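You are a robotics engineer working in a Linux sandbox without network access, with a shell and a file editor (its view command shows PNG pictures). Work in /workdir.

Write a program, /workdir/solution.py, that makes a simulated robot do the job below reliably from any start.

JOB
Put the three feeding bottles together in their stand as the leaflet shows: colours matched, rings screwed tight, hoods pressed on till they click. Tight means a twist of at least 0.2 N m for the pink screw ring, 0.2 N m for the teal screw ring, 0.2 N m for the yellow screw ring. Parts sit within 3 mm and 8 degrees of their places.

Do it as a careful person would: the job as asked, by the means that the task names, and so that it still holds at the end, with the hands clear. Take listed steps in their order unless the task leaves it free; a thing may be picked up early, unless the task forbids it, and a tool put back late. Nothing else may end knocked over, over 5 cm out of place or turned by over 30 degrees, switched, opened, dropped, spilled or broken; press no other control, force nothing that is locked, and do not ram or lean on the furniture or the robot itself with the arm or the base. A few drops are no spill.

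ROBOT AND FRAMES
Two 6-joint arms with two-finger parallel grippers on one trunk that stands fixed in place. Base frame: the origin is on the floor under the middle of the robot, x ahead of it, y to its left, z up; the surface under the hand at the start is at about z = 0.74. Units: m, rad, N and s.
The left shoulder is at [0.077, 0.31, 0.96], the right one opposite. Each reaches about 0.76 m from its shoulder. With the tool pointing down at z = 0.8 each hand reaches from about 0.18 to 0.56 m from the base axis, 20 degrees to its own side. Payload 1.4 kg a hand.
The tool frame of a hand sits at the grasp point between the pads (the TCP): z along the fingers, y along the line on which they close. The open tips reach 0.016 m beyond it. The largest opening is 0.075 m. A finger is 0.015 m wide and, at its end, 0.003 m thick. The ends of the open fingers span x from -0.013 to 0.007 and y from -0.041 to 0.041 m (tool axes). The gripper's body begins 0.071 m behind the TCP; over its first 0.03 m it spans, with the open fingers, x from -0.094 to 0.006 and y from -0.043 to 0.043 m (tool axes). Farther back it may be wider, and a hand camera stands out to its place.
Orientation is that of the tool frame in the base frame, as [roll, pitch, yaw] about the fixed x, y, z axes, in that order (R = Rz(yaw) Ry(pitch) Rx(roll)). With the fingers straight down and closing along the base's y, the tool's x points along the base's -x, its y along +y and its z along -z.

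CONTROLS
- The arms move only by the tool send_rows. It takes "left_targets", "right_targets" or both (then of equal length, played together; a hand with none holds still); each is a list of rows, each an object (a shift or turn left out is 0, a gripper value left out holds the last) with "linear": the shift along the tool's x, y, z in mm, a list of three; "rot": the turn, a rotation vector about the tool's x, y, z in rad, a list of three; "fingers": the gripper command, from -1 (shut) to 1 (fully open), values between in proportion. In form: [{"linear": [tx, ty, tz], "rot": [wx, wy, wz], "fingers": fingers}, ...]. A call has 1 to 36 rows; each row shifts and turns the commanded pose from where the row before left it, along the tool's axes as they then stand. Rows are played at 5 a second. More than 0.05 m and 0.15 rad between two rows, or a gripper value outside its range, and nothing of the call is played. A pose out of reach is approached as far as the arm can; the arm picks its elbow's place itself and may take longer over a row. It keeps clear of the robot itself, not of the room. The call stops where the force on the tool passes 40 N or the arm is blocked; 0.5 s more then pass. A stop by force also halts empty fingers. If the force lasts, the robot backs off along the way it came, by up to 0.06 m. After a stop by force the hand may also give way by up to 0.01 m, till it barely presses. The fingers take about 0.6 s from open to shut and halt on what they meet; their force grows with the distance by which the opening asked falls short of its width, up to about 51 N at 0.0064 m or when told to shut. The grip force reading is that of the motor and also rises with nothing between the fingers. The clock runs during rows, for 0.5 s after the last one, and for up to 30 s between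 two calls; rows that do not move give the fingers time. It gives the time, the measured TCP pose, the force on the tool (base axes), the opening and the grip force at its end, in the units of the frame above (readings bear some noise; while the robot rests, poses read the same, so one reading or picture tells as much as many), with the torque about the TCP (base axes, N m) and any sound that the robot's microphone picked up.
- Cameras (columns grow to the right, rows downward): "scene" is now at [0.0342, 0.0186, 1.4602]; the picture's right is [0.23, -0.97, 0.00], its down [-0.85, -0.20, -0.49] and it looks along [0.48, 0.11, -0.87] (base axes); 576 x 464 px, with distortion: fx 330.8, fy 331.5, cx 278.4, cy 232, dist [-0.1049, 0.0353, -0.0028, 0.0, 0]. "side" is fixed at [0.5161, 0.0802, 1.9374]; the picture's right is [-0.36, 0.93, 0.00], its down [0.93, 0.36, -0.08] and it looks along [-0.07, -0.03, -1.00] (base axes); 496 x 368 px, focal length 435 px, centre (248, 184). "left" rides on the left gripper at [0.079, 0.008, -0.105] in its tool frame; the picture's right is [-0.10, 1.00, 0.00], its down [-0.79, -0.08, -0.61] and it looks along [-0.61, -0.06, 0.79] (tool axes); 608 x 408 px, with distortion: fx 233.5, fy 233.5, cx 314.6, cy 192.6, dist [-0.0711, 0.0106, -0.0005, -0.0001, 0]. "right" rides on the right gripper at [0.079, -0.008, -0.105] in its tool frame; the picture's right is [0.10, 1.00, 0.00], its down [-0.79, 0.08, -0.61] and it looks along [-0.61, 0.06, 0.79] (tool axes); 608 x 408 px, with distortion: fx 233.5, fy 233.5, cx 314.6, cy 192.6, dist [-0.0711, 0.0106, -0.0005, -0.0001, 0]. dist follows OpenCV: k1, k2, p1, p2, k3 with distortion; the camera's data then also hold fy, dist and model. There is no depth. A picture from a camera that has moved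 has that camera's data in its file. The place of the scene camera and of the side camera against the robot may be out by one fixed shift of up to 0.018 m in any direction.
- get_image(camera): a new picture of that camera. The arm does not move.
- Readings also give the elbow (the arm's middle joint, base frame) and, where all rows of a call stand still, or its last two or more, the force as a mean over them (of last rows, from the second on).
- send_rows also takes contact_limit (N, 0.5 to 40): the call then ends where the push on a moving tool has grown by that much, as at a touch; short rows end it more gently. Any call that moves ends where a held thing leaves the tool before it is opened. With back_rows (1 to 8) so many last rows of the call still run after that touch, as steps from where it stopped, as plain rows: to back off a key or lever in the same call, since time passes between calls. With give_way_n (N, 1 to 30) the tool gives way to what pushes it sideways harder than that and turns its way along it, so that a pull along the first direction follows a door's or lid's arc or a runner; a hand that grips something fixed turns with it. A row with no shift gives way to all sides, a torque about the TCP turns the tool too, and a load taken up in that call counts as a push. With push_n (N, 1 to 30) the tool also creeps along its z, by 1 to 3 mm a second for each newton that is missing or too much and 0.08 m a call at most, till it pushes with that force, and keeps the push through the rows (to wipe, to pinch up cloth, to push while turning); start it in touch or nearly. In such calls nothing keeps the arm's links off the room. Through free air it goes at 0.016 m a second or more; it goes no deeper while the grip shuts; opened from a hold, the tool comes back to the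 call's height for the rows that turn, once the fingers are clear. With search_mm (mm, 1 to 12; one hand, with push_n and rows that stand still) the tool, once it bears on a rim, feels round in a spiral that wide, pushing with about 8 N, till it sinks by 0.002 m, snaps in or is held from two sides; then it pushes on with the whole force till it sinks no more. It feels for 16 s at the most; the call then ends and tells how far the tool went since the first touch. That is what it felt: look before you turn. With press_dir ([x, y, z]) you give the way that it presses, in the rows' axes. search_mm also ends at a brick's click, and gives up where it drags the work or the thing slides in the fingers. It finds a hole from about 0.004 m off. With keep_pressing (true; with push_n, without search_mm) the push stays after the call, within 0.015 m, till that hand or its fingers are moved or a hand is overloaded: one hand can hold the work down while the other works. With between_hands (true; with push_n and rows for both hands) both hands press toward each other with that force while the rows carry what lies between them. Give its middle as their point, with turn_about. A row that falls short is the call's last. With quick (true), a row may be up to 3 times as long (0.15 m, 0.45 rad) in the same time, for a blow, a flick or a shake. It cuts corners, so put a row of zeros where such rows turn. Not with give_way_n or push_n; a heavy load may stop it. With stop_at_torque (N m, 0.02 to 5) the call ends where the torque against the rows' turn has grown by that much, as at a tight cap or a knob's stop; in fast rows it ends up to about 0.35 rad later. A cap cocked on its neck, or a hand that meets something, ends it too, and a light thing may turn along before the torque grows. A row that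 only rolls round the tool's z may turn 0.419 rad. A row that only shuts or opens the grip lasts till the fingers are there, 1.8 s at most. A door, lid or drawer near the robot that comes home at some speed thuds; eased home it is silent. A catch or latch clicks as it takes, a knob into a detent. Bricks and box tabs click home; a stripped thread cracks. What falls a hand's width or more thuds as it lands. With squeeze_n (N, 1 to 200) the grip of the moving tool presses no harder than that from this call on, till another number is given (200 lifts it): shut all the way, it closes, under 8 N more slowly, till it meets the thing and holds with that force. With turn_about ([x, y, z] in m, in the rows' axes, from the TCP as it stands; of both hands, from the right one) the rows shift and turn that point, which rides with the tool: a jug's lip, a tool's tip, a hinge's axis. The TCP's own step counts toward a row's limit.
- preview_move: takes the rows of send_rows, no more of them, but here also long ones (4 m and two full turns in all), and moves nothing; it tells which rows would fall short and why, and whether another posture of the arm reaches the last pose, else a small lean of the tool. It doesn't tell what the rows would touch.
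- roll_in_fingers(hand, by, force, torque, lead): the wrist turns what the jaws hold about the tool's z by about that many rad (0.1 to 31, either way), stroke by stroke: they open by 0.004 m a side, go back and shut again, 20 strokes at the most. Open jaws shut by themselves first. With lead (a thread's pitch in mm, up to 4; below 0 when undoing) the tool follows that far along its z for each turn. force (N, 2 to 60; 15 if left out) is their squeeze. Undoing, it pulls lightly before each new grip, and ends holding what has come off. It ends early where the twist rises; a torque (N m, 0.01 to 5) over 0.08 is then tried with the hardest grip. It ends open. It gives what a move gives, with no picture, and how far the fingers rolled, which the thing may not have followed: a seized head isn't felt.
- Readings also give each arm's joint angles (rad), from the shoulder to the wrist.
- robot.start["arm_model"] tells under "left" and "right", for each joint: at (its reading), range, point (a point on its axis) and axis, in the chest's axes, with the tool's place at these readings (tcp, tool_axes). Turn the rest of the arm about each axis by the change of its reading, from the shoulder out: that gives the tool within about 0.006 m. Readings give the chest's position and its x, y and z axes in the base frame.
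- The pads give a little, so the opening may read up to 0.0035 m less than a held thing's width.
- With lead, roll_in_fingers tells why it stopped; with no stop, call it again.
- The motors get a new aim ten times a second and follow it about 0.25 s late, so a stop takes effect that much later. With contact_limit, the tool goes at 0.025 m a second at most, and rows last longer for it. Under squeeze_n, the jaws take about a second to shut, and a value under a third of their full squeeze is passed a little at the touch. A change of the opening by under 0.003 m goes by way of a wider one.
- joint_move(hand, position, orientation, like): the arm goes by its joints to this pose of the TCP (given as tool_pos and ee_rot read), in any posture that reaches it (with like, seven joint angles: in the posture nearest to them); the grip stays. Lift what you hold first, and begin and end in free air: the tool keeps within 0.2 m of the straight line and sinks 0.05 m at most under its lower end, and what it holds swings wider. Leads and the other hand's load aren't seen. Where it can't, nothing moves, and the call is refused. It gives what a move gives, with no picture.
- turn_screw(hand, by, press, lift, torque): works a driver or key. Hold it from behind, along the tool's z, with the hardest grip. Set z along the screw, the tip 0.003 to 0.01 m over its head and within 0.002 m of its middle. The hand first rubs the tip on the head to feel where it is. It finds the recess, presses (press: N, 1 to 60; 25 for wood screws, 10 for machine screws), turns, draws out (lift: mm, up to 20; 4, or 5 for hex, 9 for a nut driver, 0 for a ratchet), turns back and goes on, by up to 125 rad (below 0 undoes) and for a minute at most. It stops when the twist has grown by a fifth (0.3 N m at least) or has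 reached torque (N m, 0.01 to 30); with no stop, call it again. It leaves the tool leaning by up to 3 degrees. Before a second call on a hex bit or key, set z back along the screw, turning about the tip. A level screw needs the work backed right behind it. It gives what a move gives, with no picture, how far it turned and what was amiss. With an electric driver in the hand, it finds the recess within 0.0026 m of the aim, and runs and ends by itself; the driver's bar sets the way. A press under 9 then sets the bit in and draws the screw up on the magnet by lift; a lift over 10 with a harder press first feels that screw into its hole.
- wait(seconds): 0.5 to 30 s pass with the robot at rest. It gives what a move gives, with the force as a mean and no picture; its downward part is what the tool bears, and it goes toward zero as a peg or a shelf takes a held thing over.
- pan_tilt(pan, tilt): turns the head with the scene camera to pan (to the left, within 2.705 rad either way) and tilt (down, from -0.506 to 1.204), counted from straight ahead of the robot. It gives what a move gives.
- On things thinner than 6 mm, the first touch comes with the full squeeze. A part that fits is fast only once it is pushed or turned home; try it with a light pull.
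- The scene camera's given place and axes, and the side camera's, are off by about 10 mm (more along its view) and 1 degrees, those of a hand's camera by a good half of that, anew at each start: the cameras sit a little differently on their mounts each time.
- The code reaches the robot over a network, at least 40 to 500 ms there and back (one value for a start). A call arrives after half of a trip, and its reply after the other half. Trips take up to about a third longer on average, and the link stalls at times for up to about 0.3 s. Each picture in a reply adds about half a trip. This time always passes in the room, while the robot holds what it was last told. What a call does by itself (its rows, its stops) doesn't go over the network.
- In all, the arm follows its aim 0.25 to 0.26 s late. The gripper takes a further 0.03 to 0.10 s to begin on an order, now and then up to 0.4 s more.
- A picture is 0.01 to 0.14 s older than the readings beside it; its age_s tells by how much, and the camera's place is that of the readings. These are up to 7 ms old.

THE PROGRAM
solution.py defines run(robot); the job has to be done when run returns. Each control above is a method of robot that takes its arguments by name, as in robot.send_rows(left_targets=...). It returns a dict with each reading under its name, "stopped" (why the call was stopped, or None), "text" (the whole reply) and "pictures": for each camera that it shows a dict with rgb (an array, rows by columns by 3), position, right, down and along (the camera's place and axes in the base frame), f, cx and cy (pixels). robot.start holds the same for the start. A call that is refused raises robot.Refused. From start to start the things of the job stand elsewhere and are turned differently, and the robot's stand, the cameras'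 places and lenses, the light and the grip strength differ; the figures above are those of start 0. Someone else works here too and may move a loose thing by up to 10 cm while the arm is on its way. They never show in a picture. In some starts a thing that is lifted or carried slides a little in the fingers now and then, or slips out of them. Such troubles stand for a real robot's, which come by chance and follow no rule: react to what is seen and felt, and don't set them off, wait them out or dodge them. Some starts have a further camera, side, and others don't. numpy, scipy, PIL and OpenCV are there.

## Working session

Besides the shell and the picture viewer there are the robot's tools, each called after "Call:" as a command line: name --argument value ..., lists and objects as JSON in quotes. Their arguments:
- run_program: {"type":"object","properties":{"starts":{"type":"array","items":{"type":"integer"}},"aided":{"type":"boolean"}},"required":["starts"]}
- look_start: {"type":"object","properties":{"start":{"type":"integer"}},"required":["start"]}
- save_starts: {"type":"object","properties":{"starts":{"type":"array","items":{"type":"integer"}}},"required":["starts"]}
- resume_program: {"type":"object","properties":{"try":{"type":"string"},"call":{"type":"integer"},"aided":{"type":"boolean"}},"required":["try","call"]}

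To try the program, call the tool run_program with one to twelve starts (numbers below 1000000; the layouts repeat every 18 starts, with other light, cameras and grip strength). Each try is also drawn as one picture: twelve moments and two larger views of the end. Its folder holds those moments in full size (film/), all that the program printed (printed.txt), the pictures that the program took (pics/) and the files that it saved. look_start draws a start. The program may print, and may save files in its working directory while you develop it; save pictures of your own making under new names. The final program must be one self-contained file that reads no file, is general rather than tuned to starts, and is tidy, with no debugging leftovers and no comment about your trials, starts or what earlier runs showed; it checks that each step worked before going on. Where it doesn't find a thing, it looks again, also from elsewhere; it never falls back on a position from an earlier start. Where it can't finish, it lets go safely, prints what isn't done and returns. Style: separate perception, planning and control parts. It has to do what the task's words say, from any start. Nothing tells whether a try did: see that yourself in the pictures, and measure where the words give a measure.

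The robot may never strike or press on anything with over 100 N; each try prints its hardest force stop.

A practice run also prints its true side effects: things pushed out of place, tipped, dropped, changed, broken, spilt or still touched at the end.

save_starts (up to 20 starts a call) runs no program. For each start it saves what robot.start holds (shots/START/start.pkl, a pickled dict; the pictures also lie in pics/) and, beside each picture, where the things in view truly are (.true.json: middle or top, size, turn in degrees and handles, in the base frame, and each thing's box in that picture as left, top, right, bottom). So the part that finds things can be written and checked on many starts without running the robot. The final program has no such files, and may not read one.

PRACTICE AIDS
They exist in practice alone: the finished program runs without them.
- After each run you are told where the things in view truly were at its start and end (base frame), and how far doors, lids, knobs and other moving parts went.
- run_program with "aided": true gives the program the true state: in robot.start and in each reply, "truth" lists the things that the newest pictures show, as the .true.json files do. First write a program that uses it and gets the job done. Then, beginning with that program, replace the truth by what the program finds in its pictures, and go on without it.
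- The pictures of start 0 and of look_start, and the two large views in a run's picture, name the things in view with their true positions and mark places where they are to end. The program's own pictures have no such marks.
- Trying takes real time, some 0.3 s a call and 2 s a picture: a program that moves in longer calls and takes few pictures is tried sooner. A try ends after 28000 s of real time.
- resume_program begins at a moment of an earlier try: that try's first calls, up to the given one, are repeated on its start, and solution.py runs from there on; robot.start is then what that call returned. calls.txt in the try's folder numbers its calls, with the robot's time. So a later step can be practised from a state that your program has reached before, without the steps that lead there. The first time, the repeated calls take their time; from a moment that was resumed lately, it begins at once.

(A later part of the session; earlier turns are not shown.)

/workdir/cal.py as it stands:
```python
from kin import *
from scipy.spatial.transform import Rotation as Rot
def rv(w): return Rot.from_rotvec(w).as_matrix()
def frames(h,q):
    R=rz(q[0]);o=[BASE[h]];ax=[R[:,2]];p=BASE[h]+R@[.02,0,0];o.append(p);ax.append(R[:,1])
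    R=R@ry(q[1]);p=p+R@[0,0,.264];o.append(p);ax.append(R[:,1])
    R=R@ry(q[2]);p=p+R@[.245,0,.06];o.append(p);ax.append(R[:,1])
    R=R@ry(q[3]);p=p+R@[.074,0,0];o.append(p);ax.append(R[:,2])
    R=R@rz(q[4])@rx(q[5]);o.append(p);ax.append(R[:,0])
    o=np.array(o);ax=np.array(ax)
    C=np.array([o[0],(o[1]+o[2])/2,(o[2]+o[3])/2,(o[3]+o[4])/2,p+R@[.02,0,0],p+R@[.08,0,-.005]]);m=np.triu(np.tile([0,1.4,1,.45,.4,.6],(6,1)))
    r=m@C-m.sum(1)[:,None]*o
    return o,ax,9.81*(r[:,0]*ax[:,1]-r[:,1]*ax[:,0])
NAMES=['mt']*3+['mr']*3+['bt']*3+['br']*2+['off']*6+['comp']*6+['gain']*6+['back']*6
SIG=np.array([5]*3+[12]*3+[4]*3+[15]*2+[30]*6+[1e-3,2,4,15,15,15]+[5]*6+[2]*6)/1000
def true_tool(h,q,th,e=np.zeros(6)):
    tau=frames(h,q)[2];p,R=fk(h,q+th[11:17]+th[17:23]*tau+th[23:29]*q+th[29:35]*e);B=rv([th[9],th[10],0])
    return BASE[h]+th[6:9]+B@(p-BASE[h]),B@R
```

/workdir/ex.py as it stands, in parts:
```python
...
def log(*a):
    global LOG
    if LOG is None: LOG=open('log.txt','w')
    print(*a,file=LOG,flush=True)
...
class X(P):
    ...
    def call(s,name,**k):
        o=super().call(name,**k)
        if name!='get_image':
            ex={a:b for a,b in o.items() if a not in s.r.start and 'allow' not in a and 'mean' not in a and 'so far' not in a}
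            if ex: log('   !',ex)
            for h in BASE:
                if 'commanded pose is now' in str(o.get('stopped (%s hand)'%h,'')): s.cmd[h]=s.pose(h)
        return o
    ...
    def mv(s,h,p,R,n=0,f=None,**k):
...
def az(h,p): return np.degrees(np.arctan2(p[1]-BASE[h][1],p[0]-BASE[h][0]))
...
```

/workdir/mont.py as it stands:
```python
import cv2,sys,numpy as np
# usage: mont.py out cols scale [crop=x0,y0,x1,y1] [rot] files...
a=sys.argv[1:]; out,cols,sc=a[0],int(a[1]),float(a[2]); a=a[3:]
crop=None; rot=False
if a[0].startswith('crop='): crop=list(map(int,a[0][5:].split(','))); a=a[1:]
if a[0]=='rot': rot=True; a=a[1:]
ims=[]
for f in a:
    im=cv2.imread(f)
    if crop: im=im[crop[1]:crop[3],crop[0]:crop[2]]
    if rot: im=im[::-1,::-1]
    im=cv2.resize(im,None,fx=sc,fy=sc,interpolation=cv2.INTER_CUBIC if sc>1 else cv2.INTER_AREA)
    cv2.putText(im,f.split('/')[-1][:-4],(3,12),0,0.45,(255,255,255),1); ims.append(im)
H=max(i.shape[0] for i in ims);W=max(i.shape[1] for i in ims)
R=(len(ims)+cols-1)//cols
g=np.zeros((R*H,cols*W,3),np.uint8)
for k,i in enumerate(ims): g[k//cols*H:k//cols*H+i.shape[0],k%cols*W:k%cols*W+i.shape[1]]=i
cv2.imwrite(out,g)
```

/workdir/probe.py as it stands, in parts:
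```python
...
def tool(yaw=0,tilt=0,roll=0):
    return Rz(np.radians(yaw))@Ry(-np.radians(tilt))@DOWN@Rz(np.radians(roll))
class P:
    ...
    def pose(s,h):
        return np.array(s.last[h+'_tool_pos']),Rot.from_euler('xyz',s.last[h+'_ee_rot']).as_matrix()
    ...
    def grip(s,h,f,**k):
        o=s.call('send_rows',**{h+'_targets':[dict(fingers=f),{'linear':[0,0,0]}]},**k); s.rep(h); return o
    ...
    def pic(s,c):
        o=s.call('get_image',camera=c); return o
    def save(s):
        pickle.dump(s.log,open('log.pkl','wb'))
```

```bash
cd /workdir; R=$(ls -d runs/* | tail -1); cat $R/log.txt; python3 mont.py v/a.png 5 1 crop=160,20,460,320 rot $(ls $R/pics/*left.png | tail -n +2)
```

```text
1 r t2 [ 251.7 -298.7 1001. ] e [  8  14 -11  -8  11  14] F [0.2, 0.5, 1.5] T [0.01, -0.02, -0.07] gap 0.075 0.0
4 l t6 [520.2 390.  920.4] e [  1 -13   2   0  -8  -8] F [-2.6, -0.1, -0.9] T [0.01, -0.03, -0.01] gap 0.075 0.2
      [[1.0, -1.5, 1.2], [0.4, -0.4, 1.4], [-1.8, 0.0, -1.6]]
6 l t8 [523.4 390.3 877.2] e [ 1 -9 -9  7 -2 -7] F [0.1, 0.2, 0.5] T [0.0, 0.04, -0.01] gap 0.075 0.1
9 l t11 [522.3 390.5 832.2] e [  0  -4  10 -14  -5   2] F [-0.6, 0.6, -0.2] T [-0.03, -0.02, -0.03] gap 0.075 0.1
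      [[1.6, 1.7, 2.4], [2.1, -0.1, 0.8], [0.3, 0.5, 0.2]]
11 l t14 [520.  390.8 832.1] e [ 2 -5 10 -4 -6  3] F [-0.6, -0.1, 0.5] T [0.02, -0.01, 0.0] gap 0.0546 17.0
   T teal feeding bottle [0.522, 0.391, 0.806] -90.0 0
13 l t16 [521.7 388.7 879.7] e [ 3 19  6 -2  5  1] F [1.8, 0.9, -0.7] T [0.04, -0.02, 0.01] gap 0.0546 16.6
14 l t18 [521.6 392.1 929.4] e [ 1 22  3 -1 -9 -5] F [-3.4, -1.3, -0.9] T [0.02, -0.01, 0.02] gap 0.0546 16.9
   T teal feeding bottle [0.523, 0.39, 0.903] -90.0 0
16 l t20 [463.1 125.3 924.3] e [ 10  25 -20  12   0   5] F [1.7, -0.2, 0.2] T [0.04, 0.0, -0.01] gap 0.0546 16.2
19 l t24 [460.6 124.6 865.9] e [ 4 -4  1  0 -2  2] F [1.1, 0.9, -0.1] T [0.01, 0.04, 0.01] gap 0.0546 16.7
      [[0.3, -0.2, 2.1], [0.6, 0.6, 1.0], [-0.4, -0.4, -0.1]]
   T teal feeding bottle [0.462, 0.125, 0.839] -124.0 0
21 l t25 [461.1 126.2 860.4] e [  3 -12  -3   5  -8   1] F [-0.3, 0.6, -0.2] T [0.01, 0.03, -0.02] gap 0.0546 16.7
22 l t26 [460.9 124.1 856.3] e [  3  -8 -12  13  -3  -6] F [1.3, 0.3, 0.4] T [-0.01, 0.02, 0.02] gap 0.0546 16.6
23 l t27 [459.9 125.7 852.4] e [  2  -2  -7  16 -11  -1] F [0.6, -0.1, 0.3] T [0.03, 0.05, 0.01] gap 0.0546 16.3
24 l t28 [458.5 124.9 847.1] e [  3 -16  -3  15 -11  -8] F [-2.0, 1.3, -0.2] T [0.03, -0.04, -0.02] gap 0.0546 16.4
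25 l t29 [459.7 126.3 840.9] e [  3 -13  -3  12 -11  -8] F [-0.2, 0.3, 0.3] T [0.03, 0.03, 0.03] gap 0.0546 16.8
26 l t30 [458.8 124.9 836.3] e [  3 -12  -6  16 -10  -8] F [0.8, -1.1, -0.3] T [0.0, 0.06, -0.01] gap 0.0546 16.6
27 l t31 [459.2 126.2 833.8] e [  2 -19  -6  20 -10  -7] F [0.5, -0.6, 4.0] T [0.06, 0.01, 0.02] gap 0.0546 16.7
28 l t32 [458.8 125.1 833.5] e [  3 -25 -15  36 -10   1] F [-0.6, 0.3, 4.6] T [0.06, 0.01, 0.01] gap 0.0546 16.4
   T teal feeding bottle [0.46, 0.125, 0.808] -124.0 0
   T white bottle stand [0.455, 0.125, 0.754] -90.0 0
30 l t35 [459.  125.6 833.3] e [  2 -26 -12  33   3 -21] F [-1.0, 0.6, 4.3] T [0.04, 0.01, 0.05] gap 0.0546 16.6
   T teal feeding bottle [0.46, 0.126, 0.808] -134.0 0
31 l t36 [459.  125.8 833.1] e [  0 -31  -3  23   9 -19] F [-1.4, 1.4, 4.0] T [0.06, 0.0, 0.07] gap 0.0546 16.7
   T teal feeding bottle [0.46, 0.125, 0.808] -146.0 0
32 l t38 [459.6 125.5 833.4] e [ -3 -27 -10  28  14 -19] F [-0.9, 0.6, 4.7] T [0.06, 0.0, 0.12] gap 0.0546 16.7
   T teal feeding bottle [0.46, 0.125, 0.808] -158.0 0
   T white bottle stand [0.455, 0.125, 0.754] -90.0 0
33 l t40 [459.8 126.  834.5] e [ -2 -29 -11  31  15 -16] F [0.2, 0.0, -0.1] T [-0.04, 0.01, -0.02] gap 0.0745 0.2
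34 l t43 [460.5 125.5 883.5] e [ 1 21  6 -1 -7  7] F [0.6, -0.3, -0.4] T [-0.03, -0.01, -0.02] gap 0.0745 0.1
35 l t44 [459.8 126.4 944.3] e [  3   8  23 -12  -2  -8] F [-0.9, 1.3, -3.3] T [0.03, -0.02, 0.03] gap 0.0745 0.0
   T teal feeding bottle [0.46, 0.125, 0.808] -158.0 0
37 l t47 [327.4 179.8 943.2] e [  5  18 -15   6   7 -11] F [1.7, 0.2, 1.2] T [0.01, 0.02, 0.0] gap 0.0745 0.1
40 l t51 [326.  180.4 832.2] e [-2 13 -8  3  3 -9] F [0.7, -0.1, -0.9] T [-0.02, 0.02, 0.02] gap 0.0745 0.1
      [[1.4, -0.7, 0.1], [0.9, -0.4, 0.4], [1.0, -0.6, 0.2]]
45 l t56 [323.3 182.3 792. ] e [-5 14  5 -3 -1 -9] F [0.2, 0.1, -0.8] T [-0.03, -0.03, 0.06] gap 0.0745 0.0
      [[-1.6, 0.1, -0.8], [-0.0, 0.8, -0.2], [0.2, -1.3, -0.5], [-1.7, 1.3, -0.0]]
47 l t59 [324.  183.2 793.8] e [-1  8  3  2 -2 -4] F [0.8, 0.0, -0.1] T [0.02, 0.02, 0.03] gap 0.0555 10.8
   T teal handle collar [0.325, 0.181, 0.767] -43.0 0
49 l t62 [326.8 180.8 875.8] e [ 1 11  1  6  8  2] F [-0.4, 1.3, -0.8] T [0.01, -0.02, -0.02] gap 0.0555 10.9
50 l t64 [325.6 181.9 953.4] e [-1 13 10 -3  3  3] F [-1.5, 0.1, -2.1] T [0.01, 0.0, -0.01] gap 0.0555 10.9
   T teal handle collar [0.328, 0.179, 0.928] -43.0 1
52 l t67 [462.2 124.  950.2] e [  3  -4  -2   1   6 -11] F [-2.7, 1.3, -1.0] T [0.01, 0.04, 0.0] gap 0.0555 10.0
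54 l t70 [459.5 125.4 914.7] e [  0  14  -5   7   0 -11] F [2.2, -0.8, 0.3] T [0.0, 0.03, 0.01] gap 0.0555 10.7
      [[-1.4, 0.2, -0.1], [-1.5, 0.4, -0.3]]
59 l t74 [461.6 125.1 880.4] e [ 1 14  5  3  1 -3] F [0.2, -0.3, -0.8] T [0.01, 0.0, -0.01] gap 0.0555 10.7
      [[-0.3, -0.2, 2.0], [-1.4, 1.5, -1.6], [-0.8, 0.1, -1.0], [0.6, 0.1, 0.4]]
   T teal handle collar [0.461, 0.123, 0.854] -90.0 1
61 l t76 [461.3 124.  876.2] e [  1 -13  -8   5  -2  -4] F [0.6, 0.7, 4.1] T [0.03, 0.13, -0.02] gap 0.0555 10.4
62 l t77 [461.9 125.6 874.7] e [ -2 -17 -16  16   1 -10] F [-1.7, 0.5, 3.1] T [0.02, 0.07, 0.01] gap 0.0555 11.0
63 l t78 [461.5 123.5 874. ] e [  1 -21 -27  29   2  -3] F [-0.3, 0.2, 4.5] T [0.02, 0.13, -0.01] gap 0.0556 11.3
64 l t79 [462.3 125.1 872.3] e [ -2 -27 -31  36   1 -11] F [-0.1, -0.7, 5.7] T [-0.01, 0.14, -0.04] gap 0.0556 11.6
65 l t80 [460.2 124.2 865.6] e [  2 -25 -28  38   1  -3] F [-0.6, 0.5, 4.3] T [-0.05, 0.06, -0.04] gap 0.0558 11.9
66 l t81 [460.4 126.2 864.6] e [ -1 -30 -35  53   0  -9] F [-1.1, -0.8, 6.2] T [-0.02, 0.12, -0.01] gap 0.0558 12.2
67 l t82 [459.9 125.1 861.6] e [  3 -35 -35  55  -3  -4] F [-0.4, -0.2, 6.6] T [0.01, 0.11, 0.05] gap 0.0556 11.2
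   T teal handle collar [0.458, 0.13, 0.844] -90.0 16
69 l t84 [459.4 125.1 862.5] e [  2 -38 -34  57  -3  -4] F [-0.2, -0.3, 1.0] T [0.02, 0.0, 0.02] gap 0.075 0.0
70 l t86 [461.5 125.7 898.3] e [-2 18 15 -6  1 -7] F [-0.7, 0.7, -1.3] T [0.0, 0.01, -0.02] gap 0.075 0.0
71 l t87 [462.7 124.  954.8] e [-1 11  0  1  1  1] F [-0.9, 0.1, -1.0] T [-0.05, 0.0, 0.05] gap 0.075 0.0
   T teal feeding bottle [0.46, 0.125, 0.808] -157.0 0
   T teal handle collar [0.458, 0.13, 0.844] -90.0 16
   T teal screw ring [0.257, -0.05, 0.75] 91.0 0
```

View /workdir/v/a.png

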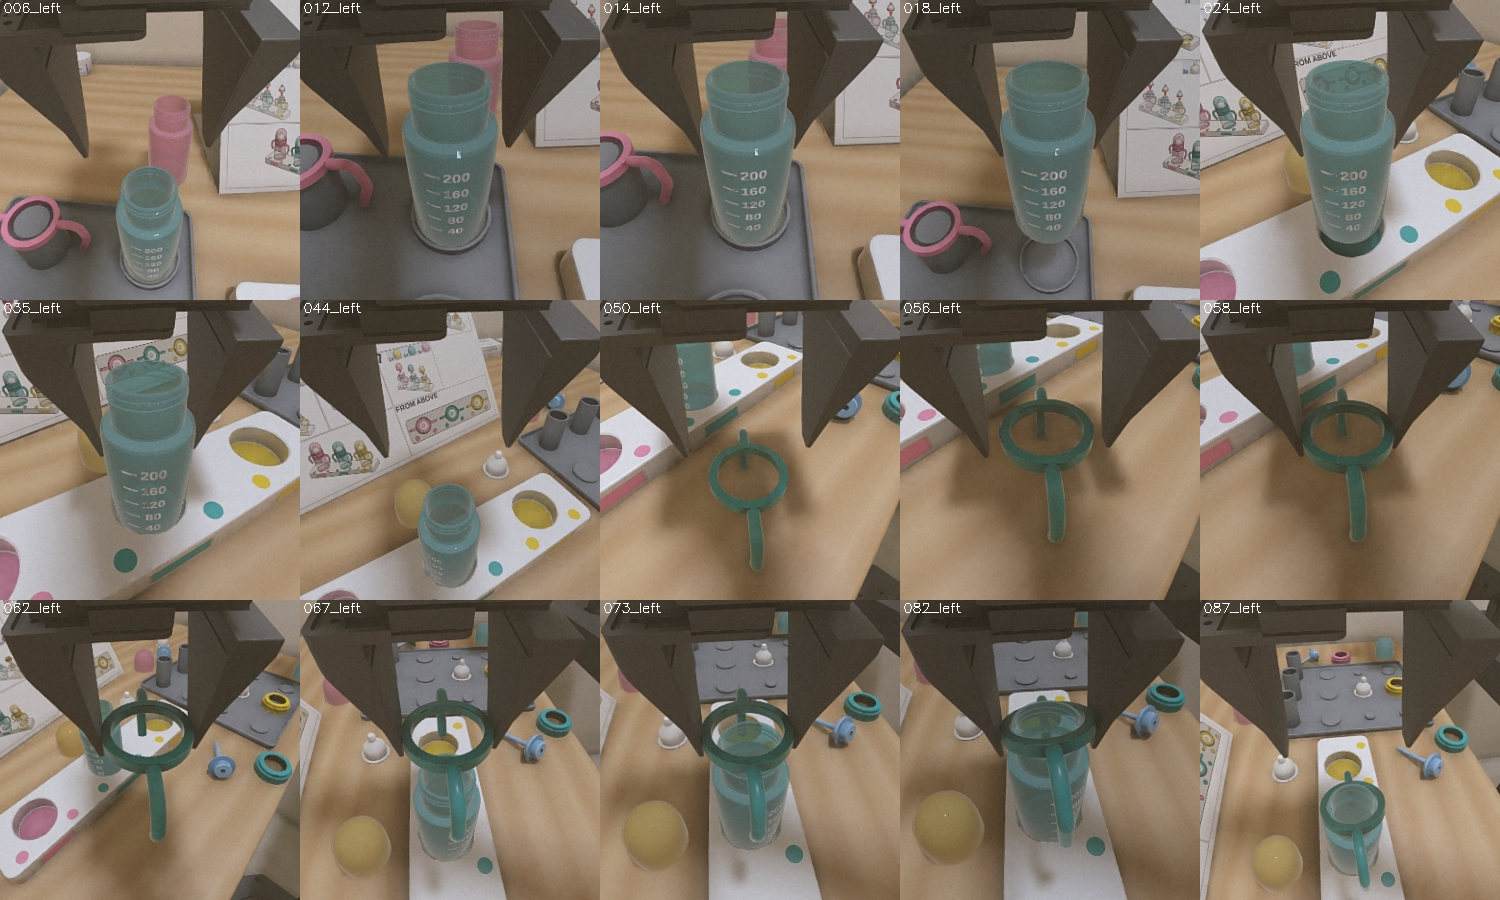

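```bash
cd /workdir; cat > solution.py <<'E'
import sys; sys.path.insert(0,'/workdir')
from ex import *
def seq(s,h,qs,still=1):
    rows=[]
    for q in qs: rows+=s.rows(h,*fk(h,q),step=.048,astep=.145)
    return s.call('send_rows',**{h+'_targets':rows+[dict(linear=[0,0,0])]*still})
def run(robot):
    s=X(robot,14);h='left';rng=np.random.default_rng(0)
    try:
        s.mv('right',[.25,-.3,1.0],tool())
        s.mv(h,[.45,.15,.95],tool(-20,20));q=s.q(h);c=q.copy()
        for sg,n,st in((1,10,.005),(-1,12,.005),(1,6,.012)):
            for i in range(n):
                c=c+sg*st*np.array([1,1,-1,1,1,1]);seq(s,h,[c],0);a=s.q(h)
                if i%3==2: s.call('wait',seconds=1.0)
                log(sg,np.round((a-c)*1000).astype(int),np.round((s.q(h)-a)*1000).astype(int))
        for k in range(5):
            p=np.array([.45,.15,.92])+rng.normal(0,.04,3)*[1,2,0];R=tool(az(h,p)+rng.uniform(-60,60),rng.uniform(10,30))
            q=ik(h,p,R);d=ik(h,p-.01*Z,R)-q;sg=np.where(np.abs(d)>.001,np.sign(d),1);band=np.array([10,26,22,18,18,18])/1000
            c=q+np.where(sg>0,s.up[h],s.dn[h]);s.mv(h,p+.02*Z,R);E=[]
            for it in range(3):
                b=c-sg*(band+.012);seq(s,h,[b,b,c],2);c=c+q-s.q(h);E.append(np.round((s.pose(h)[0]-p)*1000,1).tolist())
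            log('ilc',np.round(d*1000),E);off=ik(h,*s.cmd[h])-s.q(h);E=[]
            for i in range(1,6):
                seq(s,h,[ik(h,p-.005*i*Z,R)+off],2);E.append(np.round((s.pose(h)[0]-p+.005*i*Z)*1000,1).tolist())
            log('   down',E)
        s.mv(h,[.42,.1,.97],tool(0,0),1)
        s.mv('right',[.38,-.04,.99],tool(90,55),1);s.pic('right');s.pic(h)
        s.grip(h,0);s.pic(h);s.grip(h,-1);s.pic('right');s.pic(h);s.grip(h,1)
        s.mv('right',[.40,-.04,1.08],tool(90,55),1);s.pic('right')
        s.mv('right',[.40,-.06,1.2],tool(90,65),1);s.pic('right')
        s.mv(h,[.42,.14,.97],tool(-90,0),1);s.pic('right')
        s.mv('right',[.42,-.02,1.08],tool(90,55),1);s.pic('right')
    finally: s.save()
E
```

```text
(no output)
```

Call:
run_program --starts '[14]' --aided true

```text
start 14: the program ran to its end; ended at 162 s after 108 calls; force stops 0; side effects: none; picture: runs/007_start14/film.png
truly, at the start (base frame, m): white bottle stand middle [0.455, 0.125, 0.754], turned -90.0 degrees; pink feeding bottle middle [0.644, 0.374, 0.802], turned 0.0 degrees; pink handle collar middle [0.522, 0.507, 0.775], turned -90.0 degrees; vent straw middle [0.336, -0.011, 0.753], turned -149.0 degrees; teat middle [0.554, -0.017, 0.76], turned 16.0 degrees; teal feeding bottle middle [0.522, 0.39, 0.806], turned -90.0 degrees; teal handle collar middle [0.325, 0.181, 0.767], turned -43.0 degrees; vent straw middle [0.641, -0.27, 0.753], turned -147.0 degrees; teat middle [0.392, -0.223, 0.764], turned -90.0 degrees; yellow feeding bottle middle [0.353, 0.448, 0.806], turned 101.0 degrees; yellow handle collar middle [0.272, 0.419, 0.767], turned 95.0 degrees; vent straw middle [0.529, -0.387, 0.753], turned -61.0 degrees; teat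 middle [0.697, -0.321, 0.76], turned -131.0 degrees; pink screw ring middle [0.428, -0.398, 0.75], turned -156.0 degrees; pink teat hood middle [0.643, -0.171, 0.766], turned 26.0 degrees; teal screw ring middle [0.257, -0.05, 0.75], turned 91.0 degrees
truly, at the end (base frame, m): white bottle stand middle [0.455, 0.125, 0.754], turned -90.0 degrees; pink feeding bottle middle [0.644, 0.374, 0.802], turned 0.0 degrees; pink handle collar middle [0.522, 0.507, 0.775], turned -90.0 degrees; vent straw middle [0.336, -0.011, 0.753], turned -149.0 degrees; teat middle [0.554, -0.017, 0.76], turned 16.0 degrees; teal feeding bottle middle [0.522, 0.39, 0.806], turned -90.0 degrees; teal handle collar middle [0.325, 0.181, 0.767], turned -43.0 degrees; vent straw middle [0.641, -0.27, 0.753], turned -147.0 degrees; teat middle [0.392, -0.223, 0.764], turned -90.0 degrees; yellow feeding bottle middle [0.353, 0.448, 0.806], turned 101.0 degrees; yellow handle collar middle [0.272, 0.419, 0.767], turned 95.0 degrees; vent straw middle [0.529, -0.387, 0.753], turned -61.0 degrees; teat middle [0.697, -0.321, 0.76], turned -131.0 degrees; pink screw ring middle [0.428, -0.398, 0.75], turned -156.0 degrees; pink teat hood middle [0.643, -0.171, 0.766], turned 26.0 degrees; teal screw ring middle [0.257, -0.05, 0.75], turned 91.0 degrees
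```

```bash
cd /workdir; R=$(ls -d runs/* | tail -1); cat $R/log.txt; python3 mont.py v/a.png 3 0.9 rot $(ls $R/pics/*right.png | tail -n +2)
```

```text
1 r t2 [ 251.7 -298.7 1001. ] e [  8  14 -11  -8  11  14] F [0.2, 0.5, 1.5] T [0.01, -0.02, -0.07] gap 0.075 0.0
2 l t4 [451.1 147.6 950.1] e [  3 -12  13   0   2   2] F [0.8, 0.2, 0.2] T [0.02, 0.02, 0.0] gap 0.075 0.1
1 [-4 -5  4 -5 -3 -3] [0 0 0 0 0 0]
1 [ -4 -11  12  -7  -8  -2] [0 0 0 0 0 0]
1 [ -4 -11  14  -8  -6  -2] [ 0  0  1 -1  0  0]
1 [ -5 -16  19 -13  -7  -6] [0 0 0 0 0 0]
1 [ -1 -15  19 -12  -8  -4] [0 0 0 0 0 0]
1 [ -5 -11  10  -5  -8  -6] [ 0  0 -1  1  0  0]
1 [ -6 -15  13 -10  -8  -4] [0 0 0 0 0 0]
1 [ -4 -16  16  -8  -9  -8] [0 0 0 0 0 0]
1 [ -5 -17  18 -13  -8  -6] [0 0 0 0 0 0]
1 [ -4 -13  16  -7 -11  -3] [0 0 0 0 0 0]
-1 [-3 -9  8 -1 -3  0] [0 0 0 0 0 0]
-1 [ 1 -3  2  4  0  5] [0 0 0 0 0 0]
-1 [ 4  2 -3  8  2  7] [ 0  0  0  0 -1  2]
-1 [ 5  6  3 -1  3  8] [0 0 0 0 0 0]
-1 [ 5 10 -1  2  6  7] [0 0 0 0 0 0]
-1 [ 5 16 -9 11  7  5] [ 0 -2  3 -3  0  0]
-1 [ 6  8  3 -1  3  9] [0 0 0 0 0 0]
-1 [ 4 14 -4  6  7  4] [0 0 0 0 0 0]
-1 [ 4 10 -4  5  7  4] [ 0 -2  2 -2  0  0]
-1 [ 4 11 -5  5  9  5] [0 0 0 0 0 0]
-1 [ 5 16 -7  8  9  6] [0 0 0 0 0 0]
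-1 [  7  19 -12   9   1  10] [-1  0  0  0  0 -1]
1 [-1  9 -1 -1 -7 -1] [0 0 0 0 0 0]
1 [-5 -3 10 -5 -9 -4] [0 0 0 0 0 0]
1 [ -4 -12  14  -8  -7  -8] [ 1  0 -4  2  1  0]
1 [ -1 -14  14  -9 -12  -4] [0 0 0 0 0 0]
1 [ -2 -16  16  -9  -8 -10] [0 0 0 0 0 0]
1 [ -3 -17  21 -11 -11  -4] [ 0  0 -1  1  1 -2]
40 l t52 [456.1 138.8 942. ] e [  4 -17  12 -12   9 -11] F [0.3, -0.1, 0.9] T [0.01, -0.01, 0.06] gap 0.075 0.0
ilc [  0.   6.  31. -37.   0.   0.] [[1.3, -0.5, 0.4], [-1.8, 1.1, -1.2], [0.7, -0.5, 2.6]]
   down [[0.7, 1.9, -1.6], [0.7, 1.7, -2.0], [0.8, 1.7, -0.8], [0.4, 1.8, -0.9], [1.2, 1.4, -1.7]]
49 l t68 [465.4 254.  941. ] e [-4 11 -9  9 -7  7] F [2.0, -0.1, -0.6] T [0.01, 0.0, -0.03] gap 0.075 0.0
ilc [  0.  10.  28. -38.   0.   0.] [[-1.2, -1.3, 0.8], [-0.1, 0.3, 0.7], [0.7, 0.7, 1.7]]
   down [[-1.4, 0.7, -3.7], [-0.3, 0.9, -2.6], [-0.1, 0.8, -2.4], [0.0, 0.9, -2.2], [0.2, 0.8, -3.1]]
58 l t84 [425.2 153.5 939.6] e [  5 -10  11  -5   8  -6] F [-2.5, 0.7, -1.1] T [0.02, -0.03, 0.01] gap 0.075 0.2
ilc [  0.   8.  30. -38.   0.   0.] [[0.5, -2.2, 1.0], [0.8, 1.8, 1.4], [-0.1, 1.0, -0.3]]
   down [[-1.3, 1.4, -2.0], [-0.6, 0.8, -0.8], [-0.7, 0.8, -1.4], [-0.3, 0.2, -1.3], [0.3, 0.7, -1.7]]
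67 l t99 [421.2 107.3 939.9] e [ 6 13 10 -4 -6 10] F [0.8, -0.7, -0.3] T [-0.04, 0.01, -0.01] gap 0.075 0.0
ilc [  0.   7.  31. -37.   0.   0.] [[-0.2, -0.4, -0.2], [-0.5, -0.7, 1.2], [1.2, -0.7, 0.5]]
   down [[-0.1, 0.0, -2.8], [0.5, 0.5, -1.9], [-0.1, 0.7, -2.2], [-0.1, 1.4, -1.5], [-0.0, 1.3, -2.3]]
76 l t115 [446.3 258.5 940.1] e [-5 13 -7  4 -9 11] F [1.6, 0.4, 0.1] T [-0.05, 0.03, -0.06] gap 0.075 0.0
ilc [  0.   9.  29. -38.   0.   0.] [[1.1, -1.7, -0.4], [0.9, -0.1, 0.8], [-1.5, 1.0, 0.7]]
   down [[-0.6, 1.1, -0.4], [-0.2, 1.0, -1.4], [0.1, 1.6, -1.4], [0.1, 1.3, -1.0], [0.4, 1.2, -1.6]]
86 l t131 [425.   98.  970.8] e [  5 -12   6 -24  -6  -4] F [2.2, -0.4, 0.4] T [-0.04, -0.02, 0.06] gap 0.075 0.0
      [[2.3, -0.9, 0.1], [5.0, -2.0, 0.8]]
88 r t138 [381.8 -40.6 990. ] e [  2  10  -4   4 -12  10] F [1.7, 0.3, 0.6] T [-0.05, -0.02, -0.03] gap 0.075 0.0
      [[1.1, -0.2, -1.1], [1.8, -0.6, 0.0]]
91 l t140 [423.7  97.8 969.8] e [  3  -9   6 -20  -7  -4] F [-0.2, -0.4, 0.2] T [-0.02, -0.03, 0.01] gap 0.0379 0.1
93 l t142 [423.4  97.9 969.7] e [  3 -12  10 -21  -7  -5] F [-1.3, 0.7, -0.7] T [-0.02, -0.04, 0.01] gap 0.0 43.9
96 l t144 [423.9  97.6 969.8] e [  2 -10   7 -22  -6  -5] F [-1.7, 0.7, -1.8] T [-0.04, -0.04, -0.03] gap 0.0747 0.2
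98 r t147 [ 399.8  -39.2 1081.4] e [ 5 -1 -1  2  0 -6] F [-1.2, 0.1, -1.5] T [0.03, -0.07, 0.03] gap 0.075 0.1
      [[-0.3, 1.1, 0.0], [-0.2, 0.8, 1.4]]
101 r t152 [ 401.2  -59.8 1195.9] e [  0   8  16 -17  -2  -9] F [1.0, 0.1, 1.0] T [-0.02, -0.03, -0.02] gap 0.075 0.0
      [[3.1, 0.8, -2.7], [1.2, 0.2, -4.1]]
104 l t158 [418.  140.8 969.5] e [ 4 11 10 -7 -8 -2] F [1.2, -0.8, -1.4] T [-0.02, -0.02, 0.06] gap 0.0747 0.2
      [[0.4, -1.1, -1.4], [-2.0, 0.8, -0.5]]
107 r t161 [ 422.4  -19.6 1083.3] e [-2 13 -8 -3  9  5] F [2.6, 0.6, 1.3] T [0.0, 0.04, -0.03] gap 0.075 0.0
      [[2.0, 1.5, 2.7], [2.4, 0.4, 3.3]]
```

View /workdir/v/a.png

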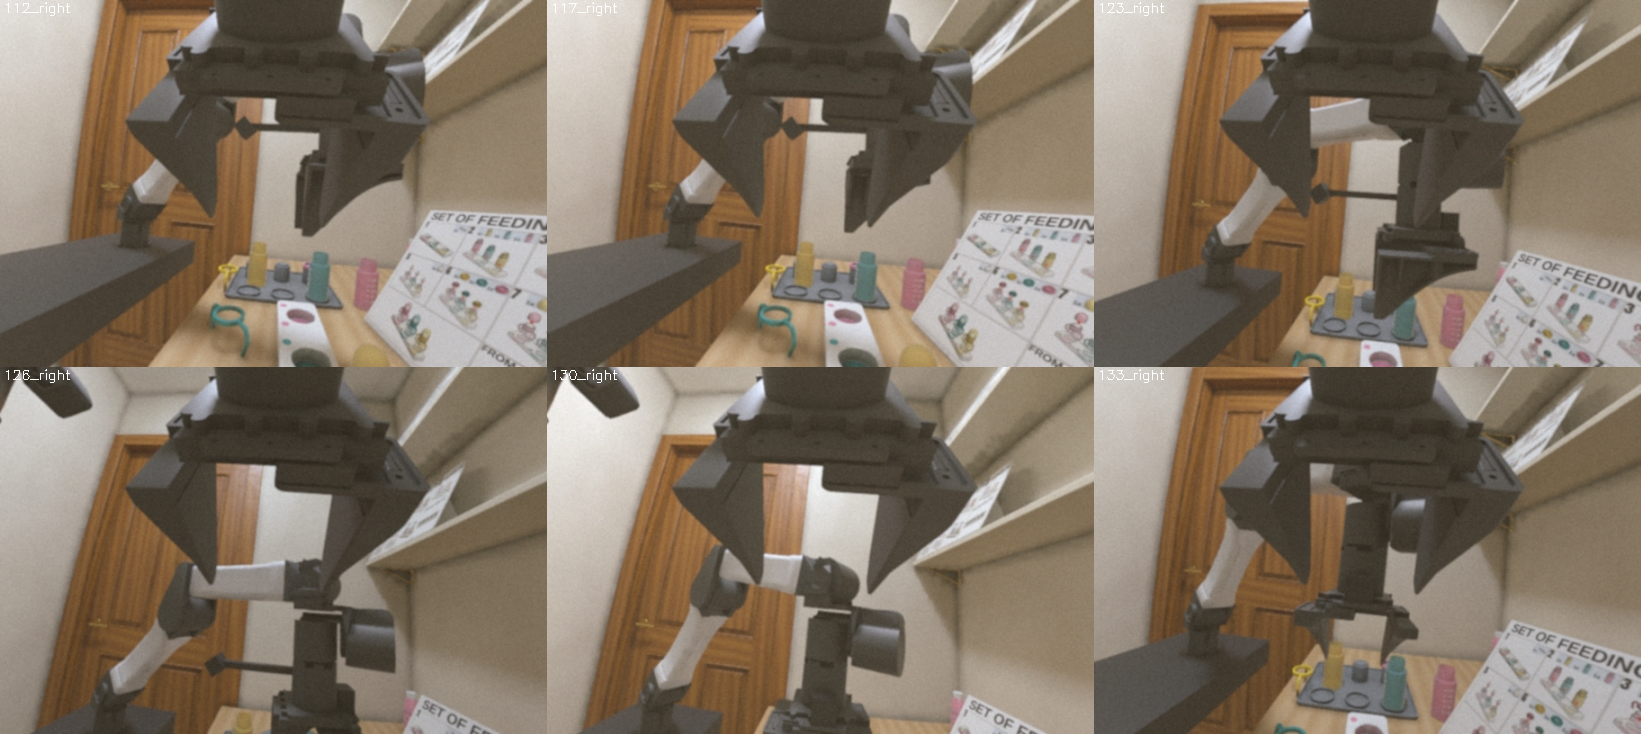

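```bash
cd /workdir; ls; ls runs; wc -l *.py; cat kin.py cal.py
```

```text
__pycache__
ba0.pkl
ba14.pkl
cal.py
ex.py
fit0.pkl
fit14.pkl
geo.py
kin.py
m1.py
m2.py
m3.py
m4.py
m5.py
m6.py
m7.py
mont.py
off.py
pics
probe.py
runs
shots
solution.py
start0
t1.py
t2.py
t3.py
th.pkl
tr.py
v
002_start4
003_start0
004_start0
004_start14
005_start0
006_start14
007_start14
   18 cal.py
   65 ex.py
   59 geo.py
   30 kin.py
   34 m1.py
   19 m2.py
   58 m3.py
   32 m4.py
   44 m5.py
   39 m6.py
   18 m7.py
   18 mont.py
   40 off.py
   46 probe.py
   34 solution.py
   34 t1.py
   42 t2.py
    5 t3.py
   14 tr.py
  649 total
import numpy as np
from math import sin,cos,atan2,acos,asin,hypot,pi,sqrt
def rx(a): c,s=cos(a),sin(a); return np.array([[1,0,0],[0,c,-s],[0,s,c]])
def ry(a): c,s=cos(a),sin(a); return np.array([[c,0,s],[0,1,0],[-s,0,c]])
def rz(a): c,s=cos(a),sin(a); return np.array([[c,-s,0],[s,c,0],[0,0,1]])
T0=np.array([[0,0,1.],[0,1,0],[-1,0,0]])
BASE={'left':np.array([.06,.3,.96]),'right':np.array([.06,-.3,.96])}
def canon(h,r):
    s=-1 if h=='left' else 1
    return np.array([s*r[0],r[1],r[3]-pi/2,r[4],-s*(r[5]-pi/2),s*r[6]])
LO=np.array([-2.5,-1.536,-1.536,-1.536,-1.536,-2.059]);HI=np.array([2.5,2.059,1.483,1.536,1.536,2.059])
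def fk(h,q):
    R=rz(q[0]);p=BASE[h]+R@[.02,0,0]
    R=R@ry(q[1]);p=p+R@[0,0,.264]
    R=R@ry(q[2]);p=p+R@[.245,0,.06]
    R=R@ry(q[3]);p=p+R@[.074,0,0]
    R=R@rz(q[4])@rx(q[5]);p=p+R@[.1663,0,-.044]
    return p,R@T0
def ik(h,p,R,m=0.03):
    F=R@T0.T; W=p-F@[.1663,0,-.044]-BASE[h]
    q0=atan2(W[1],W[0]); G=rz(-q0)@F
    q4=asin(np.clip(G[1,0],-1,1)); s=atan2(-G[2,0],G[0,0]); q5=atan2(-G[1,2],G[1,1])
    x=hypot(W[0],W[1])-.02-.074*cos(s); z=W[2]+.074*sin(s)
    a,b=.264,hypot(.245,.06); d=hypot(x,z)
    if d>a+b-.002 or d<.1: return None
    q1=atan2(x,z)-acos((a*a+d*d-b*b)/(2*a*d))
    q2=pi-acos((a*a+b*b-d*d)/(2*a*b))-atan2(.245,.06)
    q=np.array([q0,q1,q2,s-q1-q2,q4,q5])
    if (q<LO+m).any() or (q>HI-m).any(): return None
    return q
from kin import *
from scipy.spatial.transform import Rotation as Rot
def rv(w): return Rot.from_rotvec(w).as_matrix()
def frames(h,q):
    R=rz(q[0]);o=[BASE[h]];ax=[R[:,2]];p=BASE[h]+R@[.02,0,0];o.append(p);ax.append(R[:,1])
    R=R@ry(q[1]);p=p+R@[0,0,.264];o.append(p);ax.append(R[:,1])
    R=R@ry(q[2]);p=p+R@[.245,0,.06];o.append(p);ax.append(R[:,1])
    R=R@ry(q[3]);p=p+R@[.074,0,0];o.append(p);ax.append(R[:,2])
    R=R@rz(q[4])@rx(q[5]);o.append(p);ax.append(R[:,0])
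    o=np.array(o);ax=np.array(ax)
    C=np.array([o[0],(o[1]+o[2])/2,(o[2]+o[3])/2,(o[3]+o[4])/2,p+R@[.02,0,0],p+R@[.08,0,-.005]]);m=np.triu(np.tile([0,1.4,1,.45,.4,.6],(6,1)))
    r=m@C-m.sum(1)[:,None]*o
    return o,ax,9.81*(r[:,0]*ax[:,1]-r[:,1]*ax[:,0])
NAMES=['mt']*3+['mr']*3+['bt']*3+['br']*2+['off']*6+['comp']*6+['gain']*6+['back']*6
SIG=np.array([5]*3+[12]*3+[4]*3+[15]*2+[30]*6+[1e-3,2,4,15,15,15]+[5]*6+[2]*6)/1000
def true_tool(h,q,th,e=np.zeros(6)):
    tau=frames(h,q)[2];p,R=fk(h,q+th[11:17]+th[17:23]*tau+th[23:29]*q+th[29:35]*e);B=rv([th[9],th[10],0])
    return BASE[h]+th[6:9]+B@(p-BASE[h]),B@R
```

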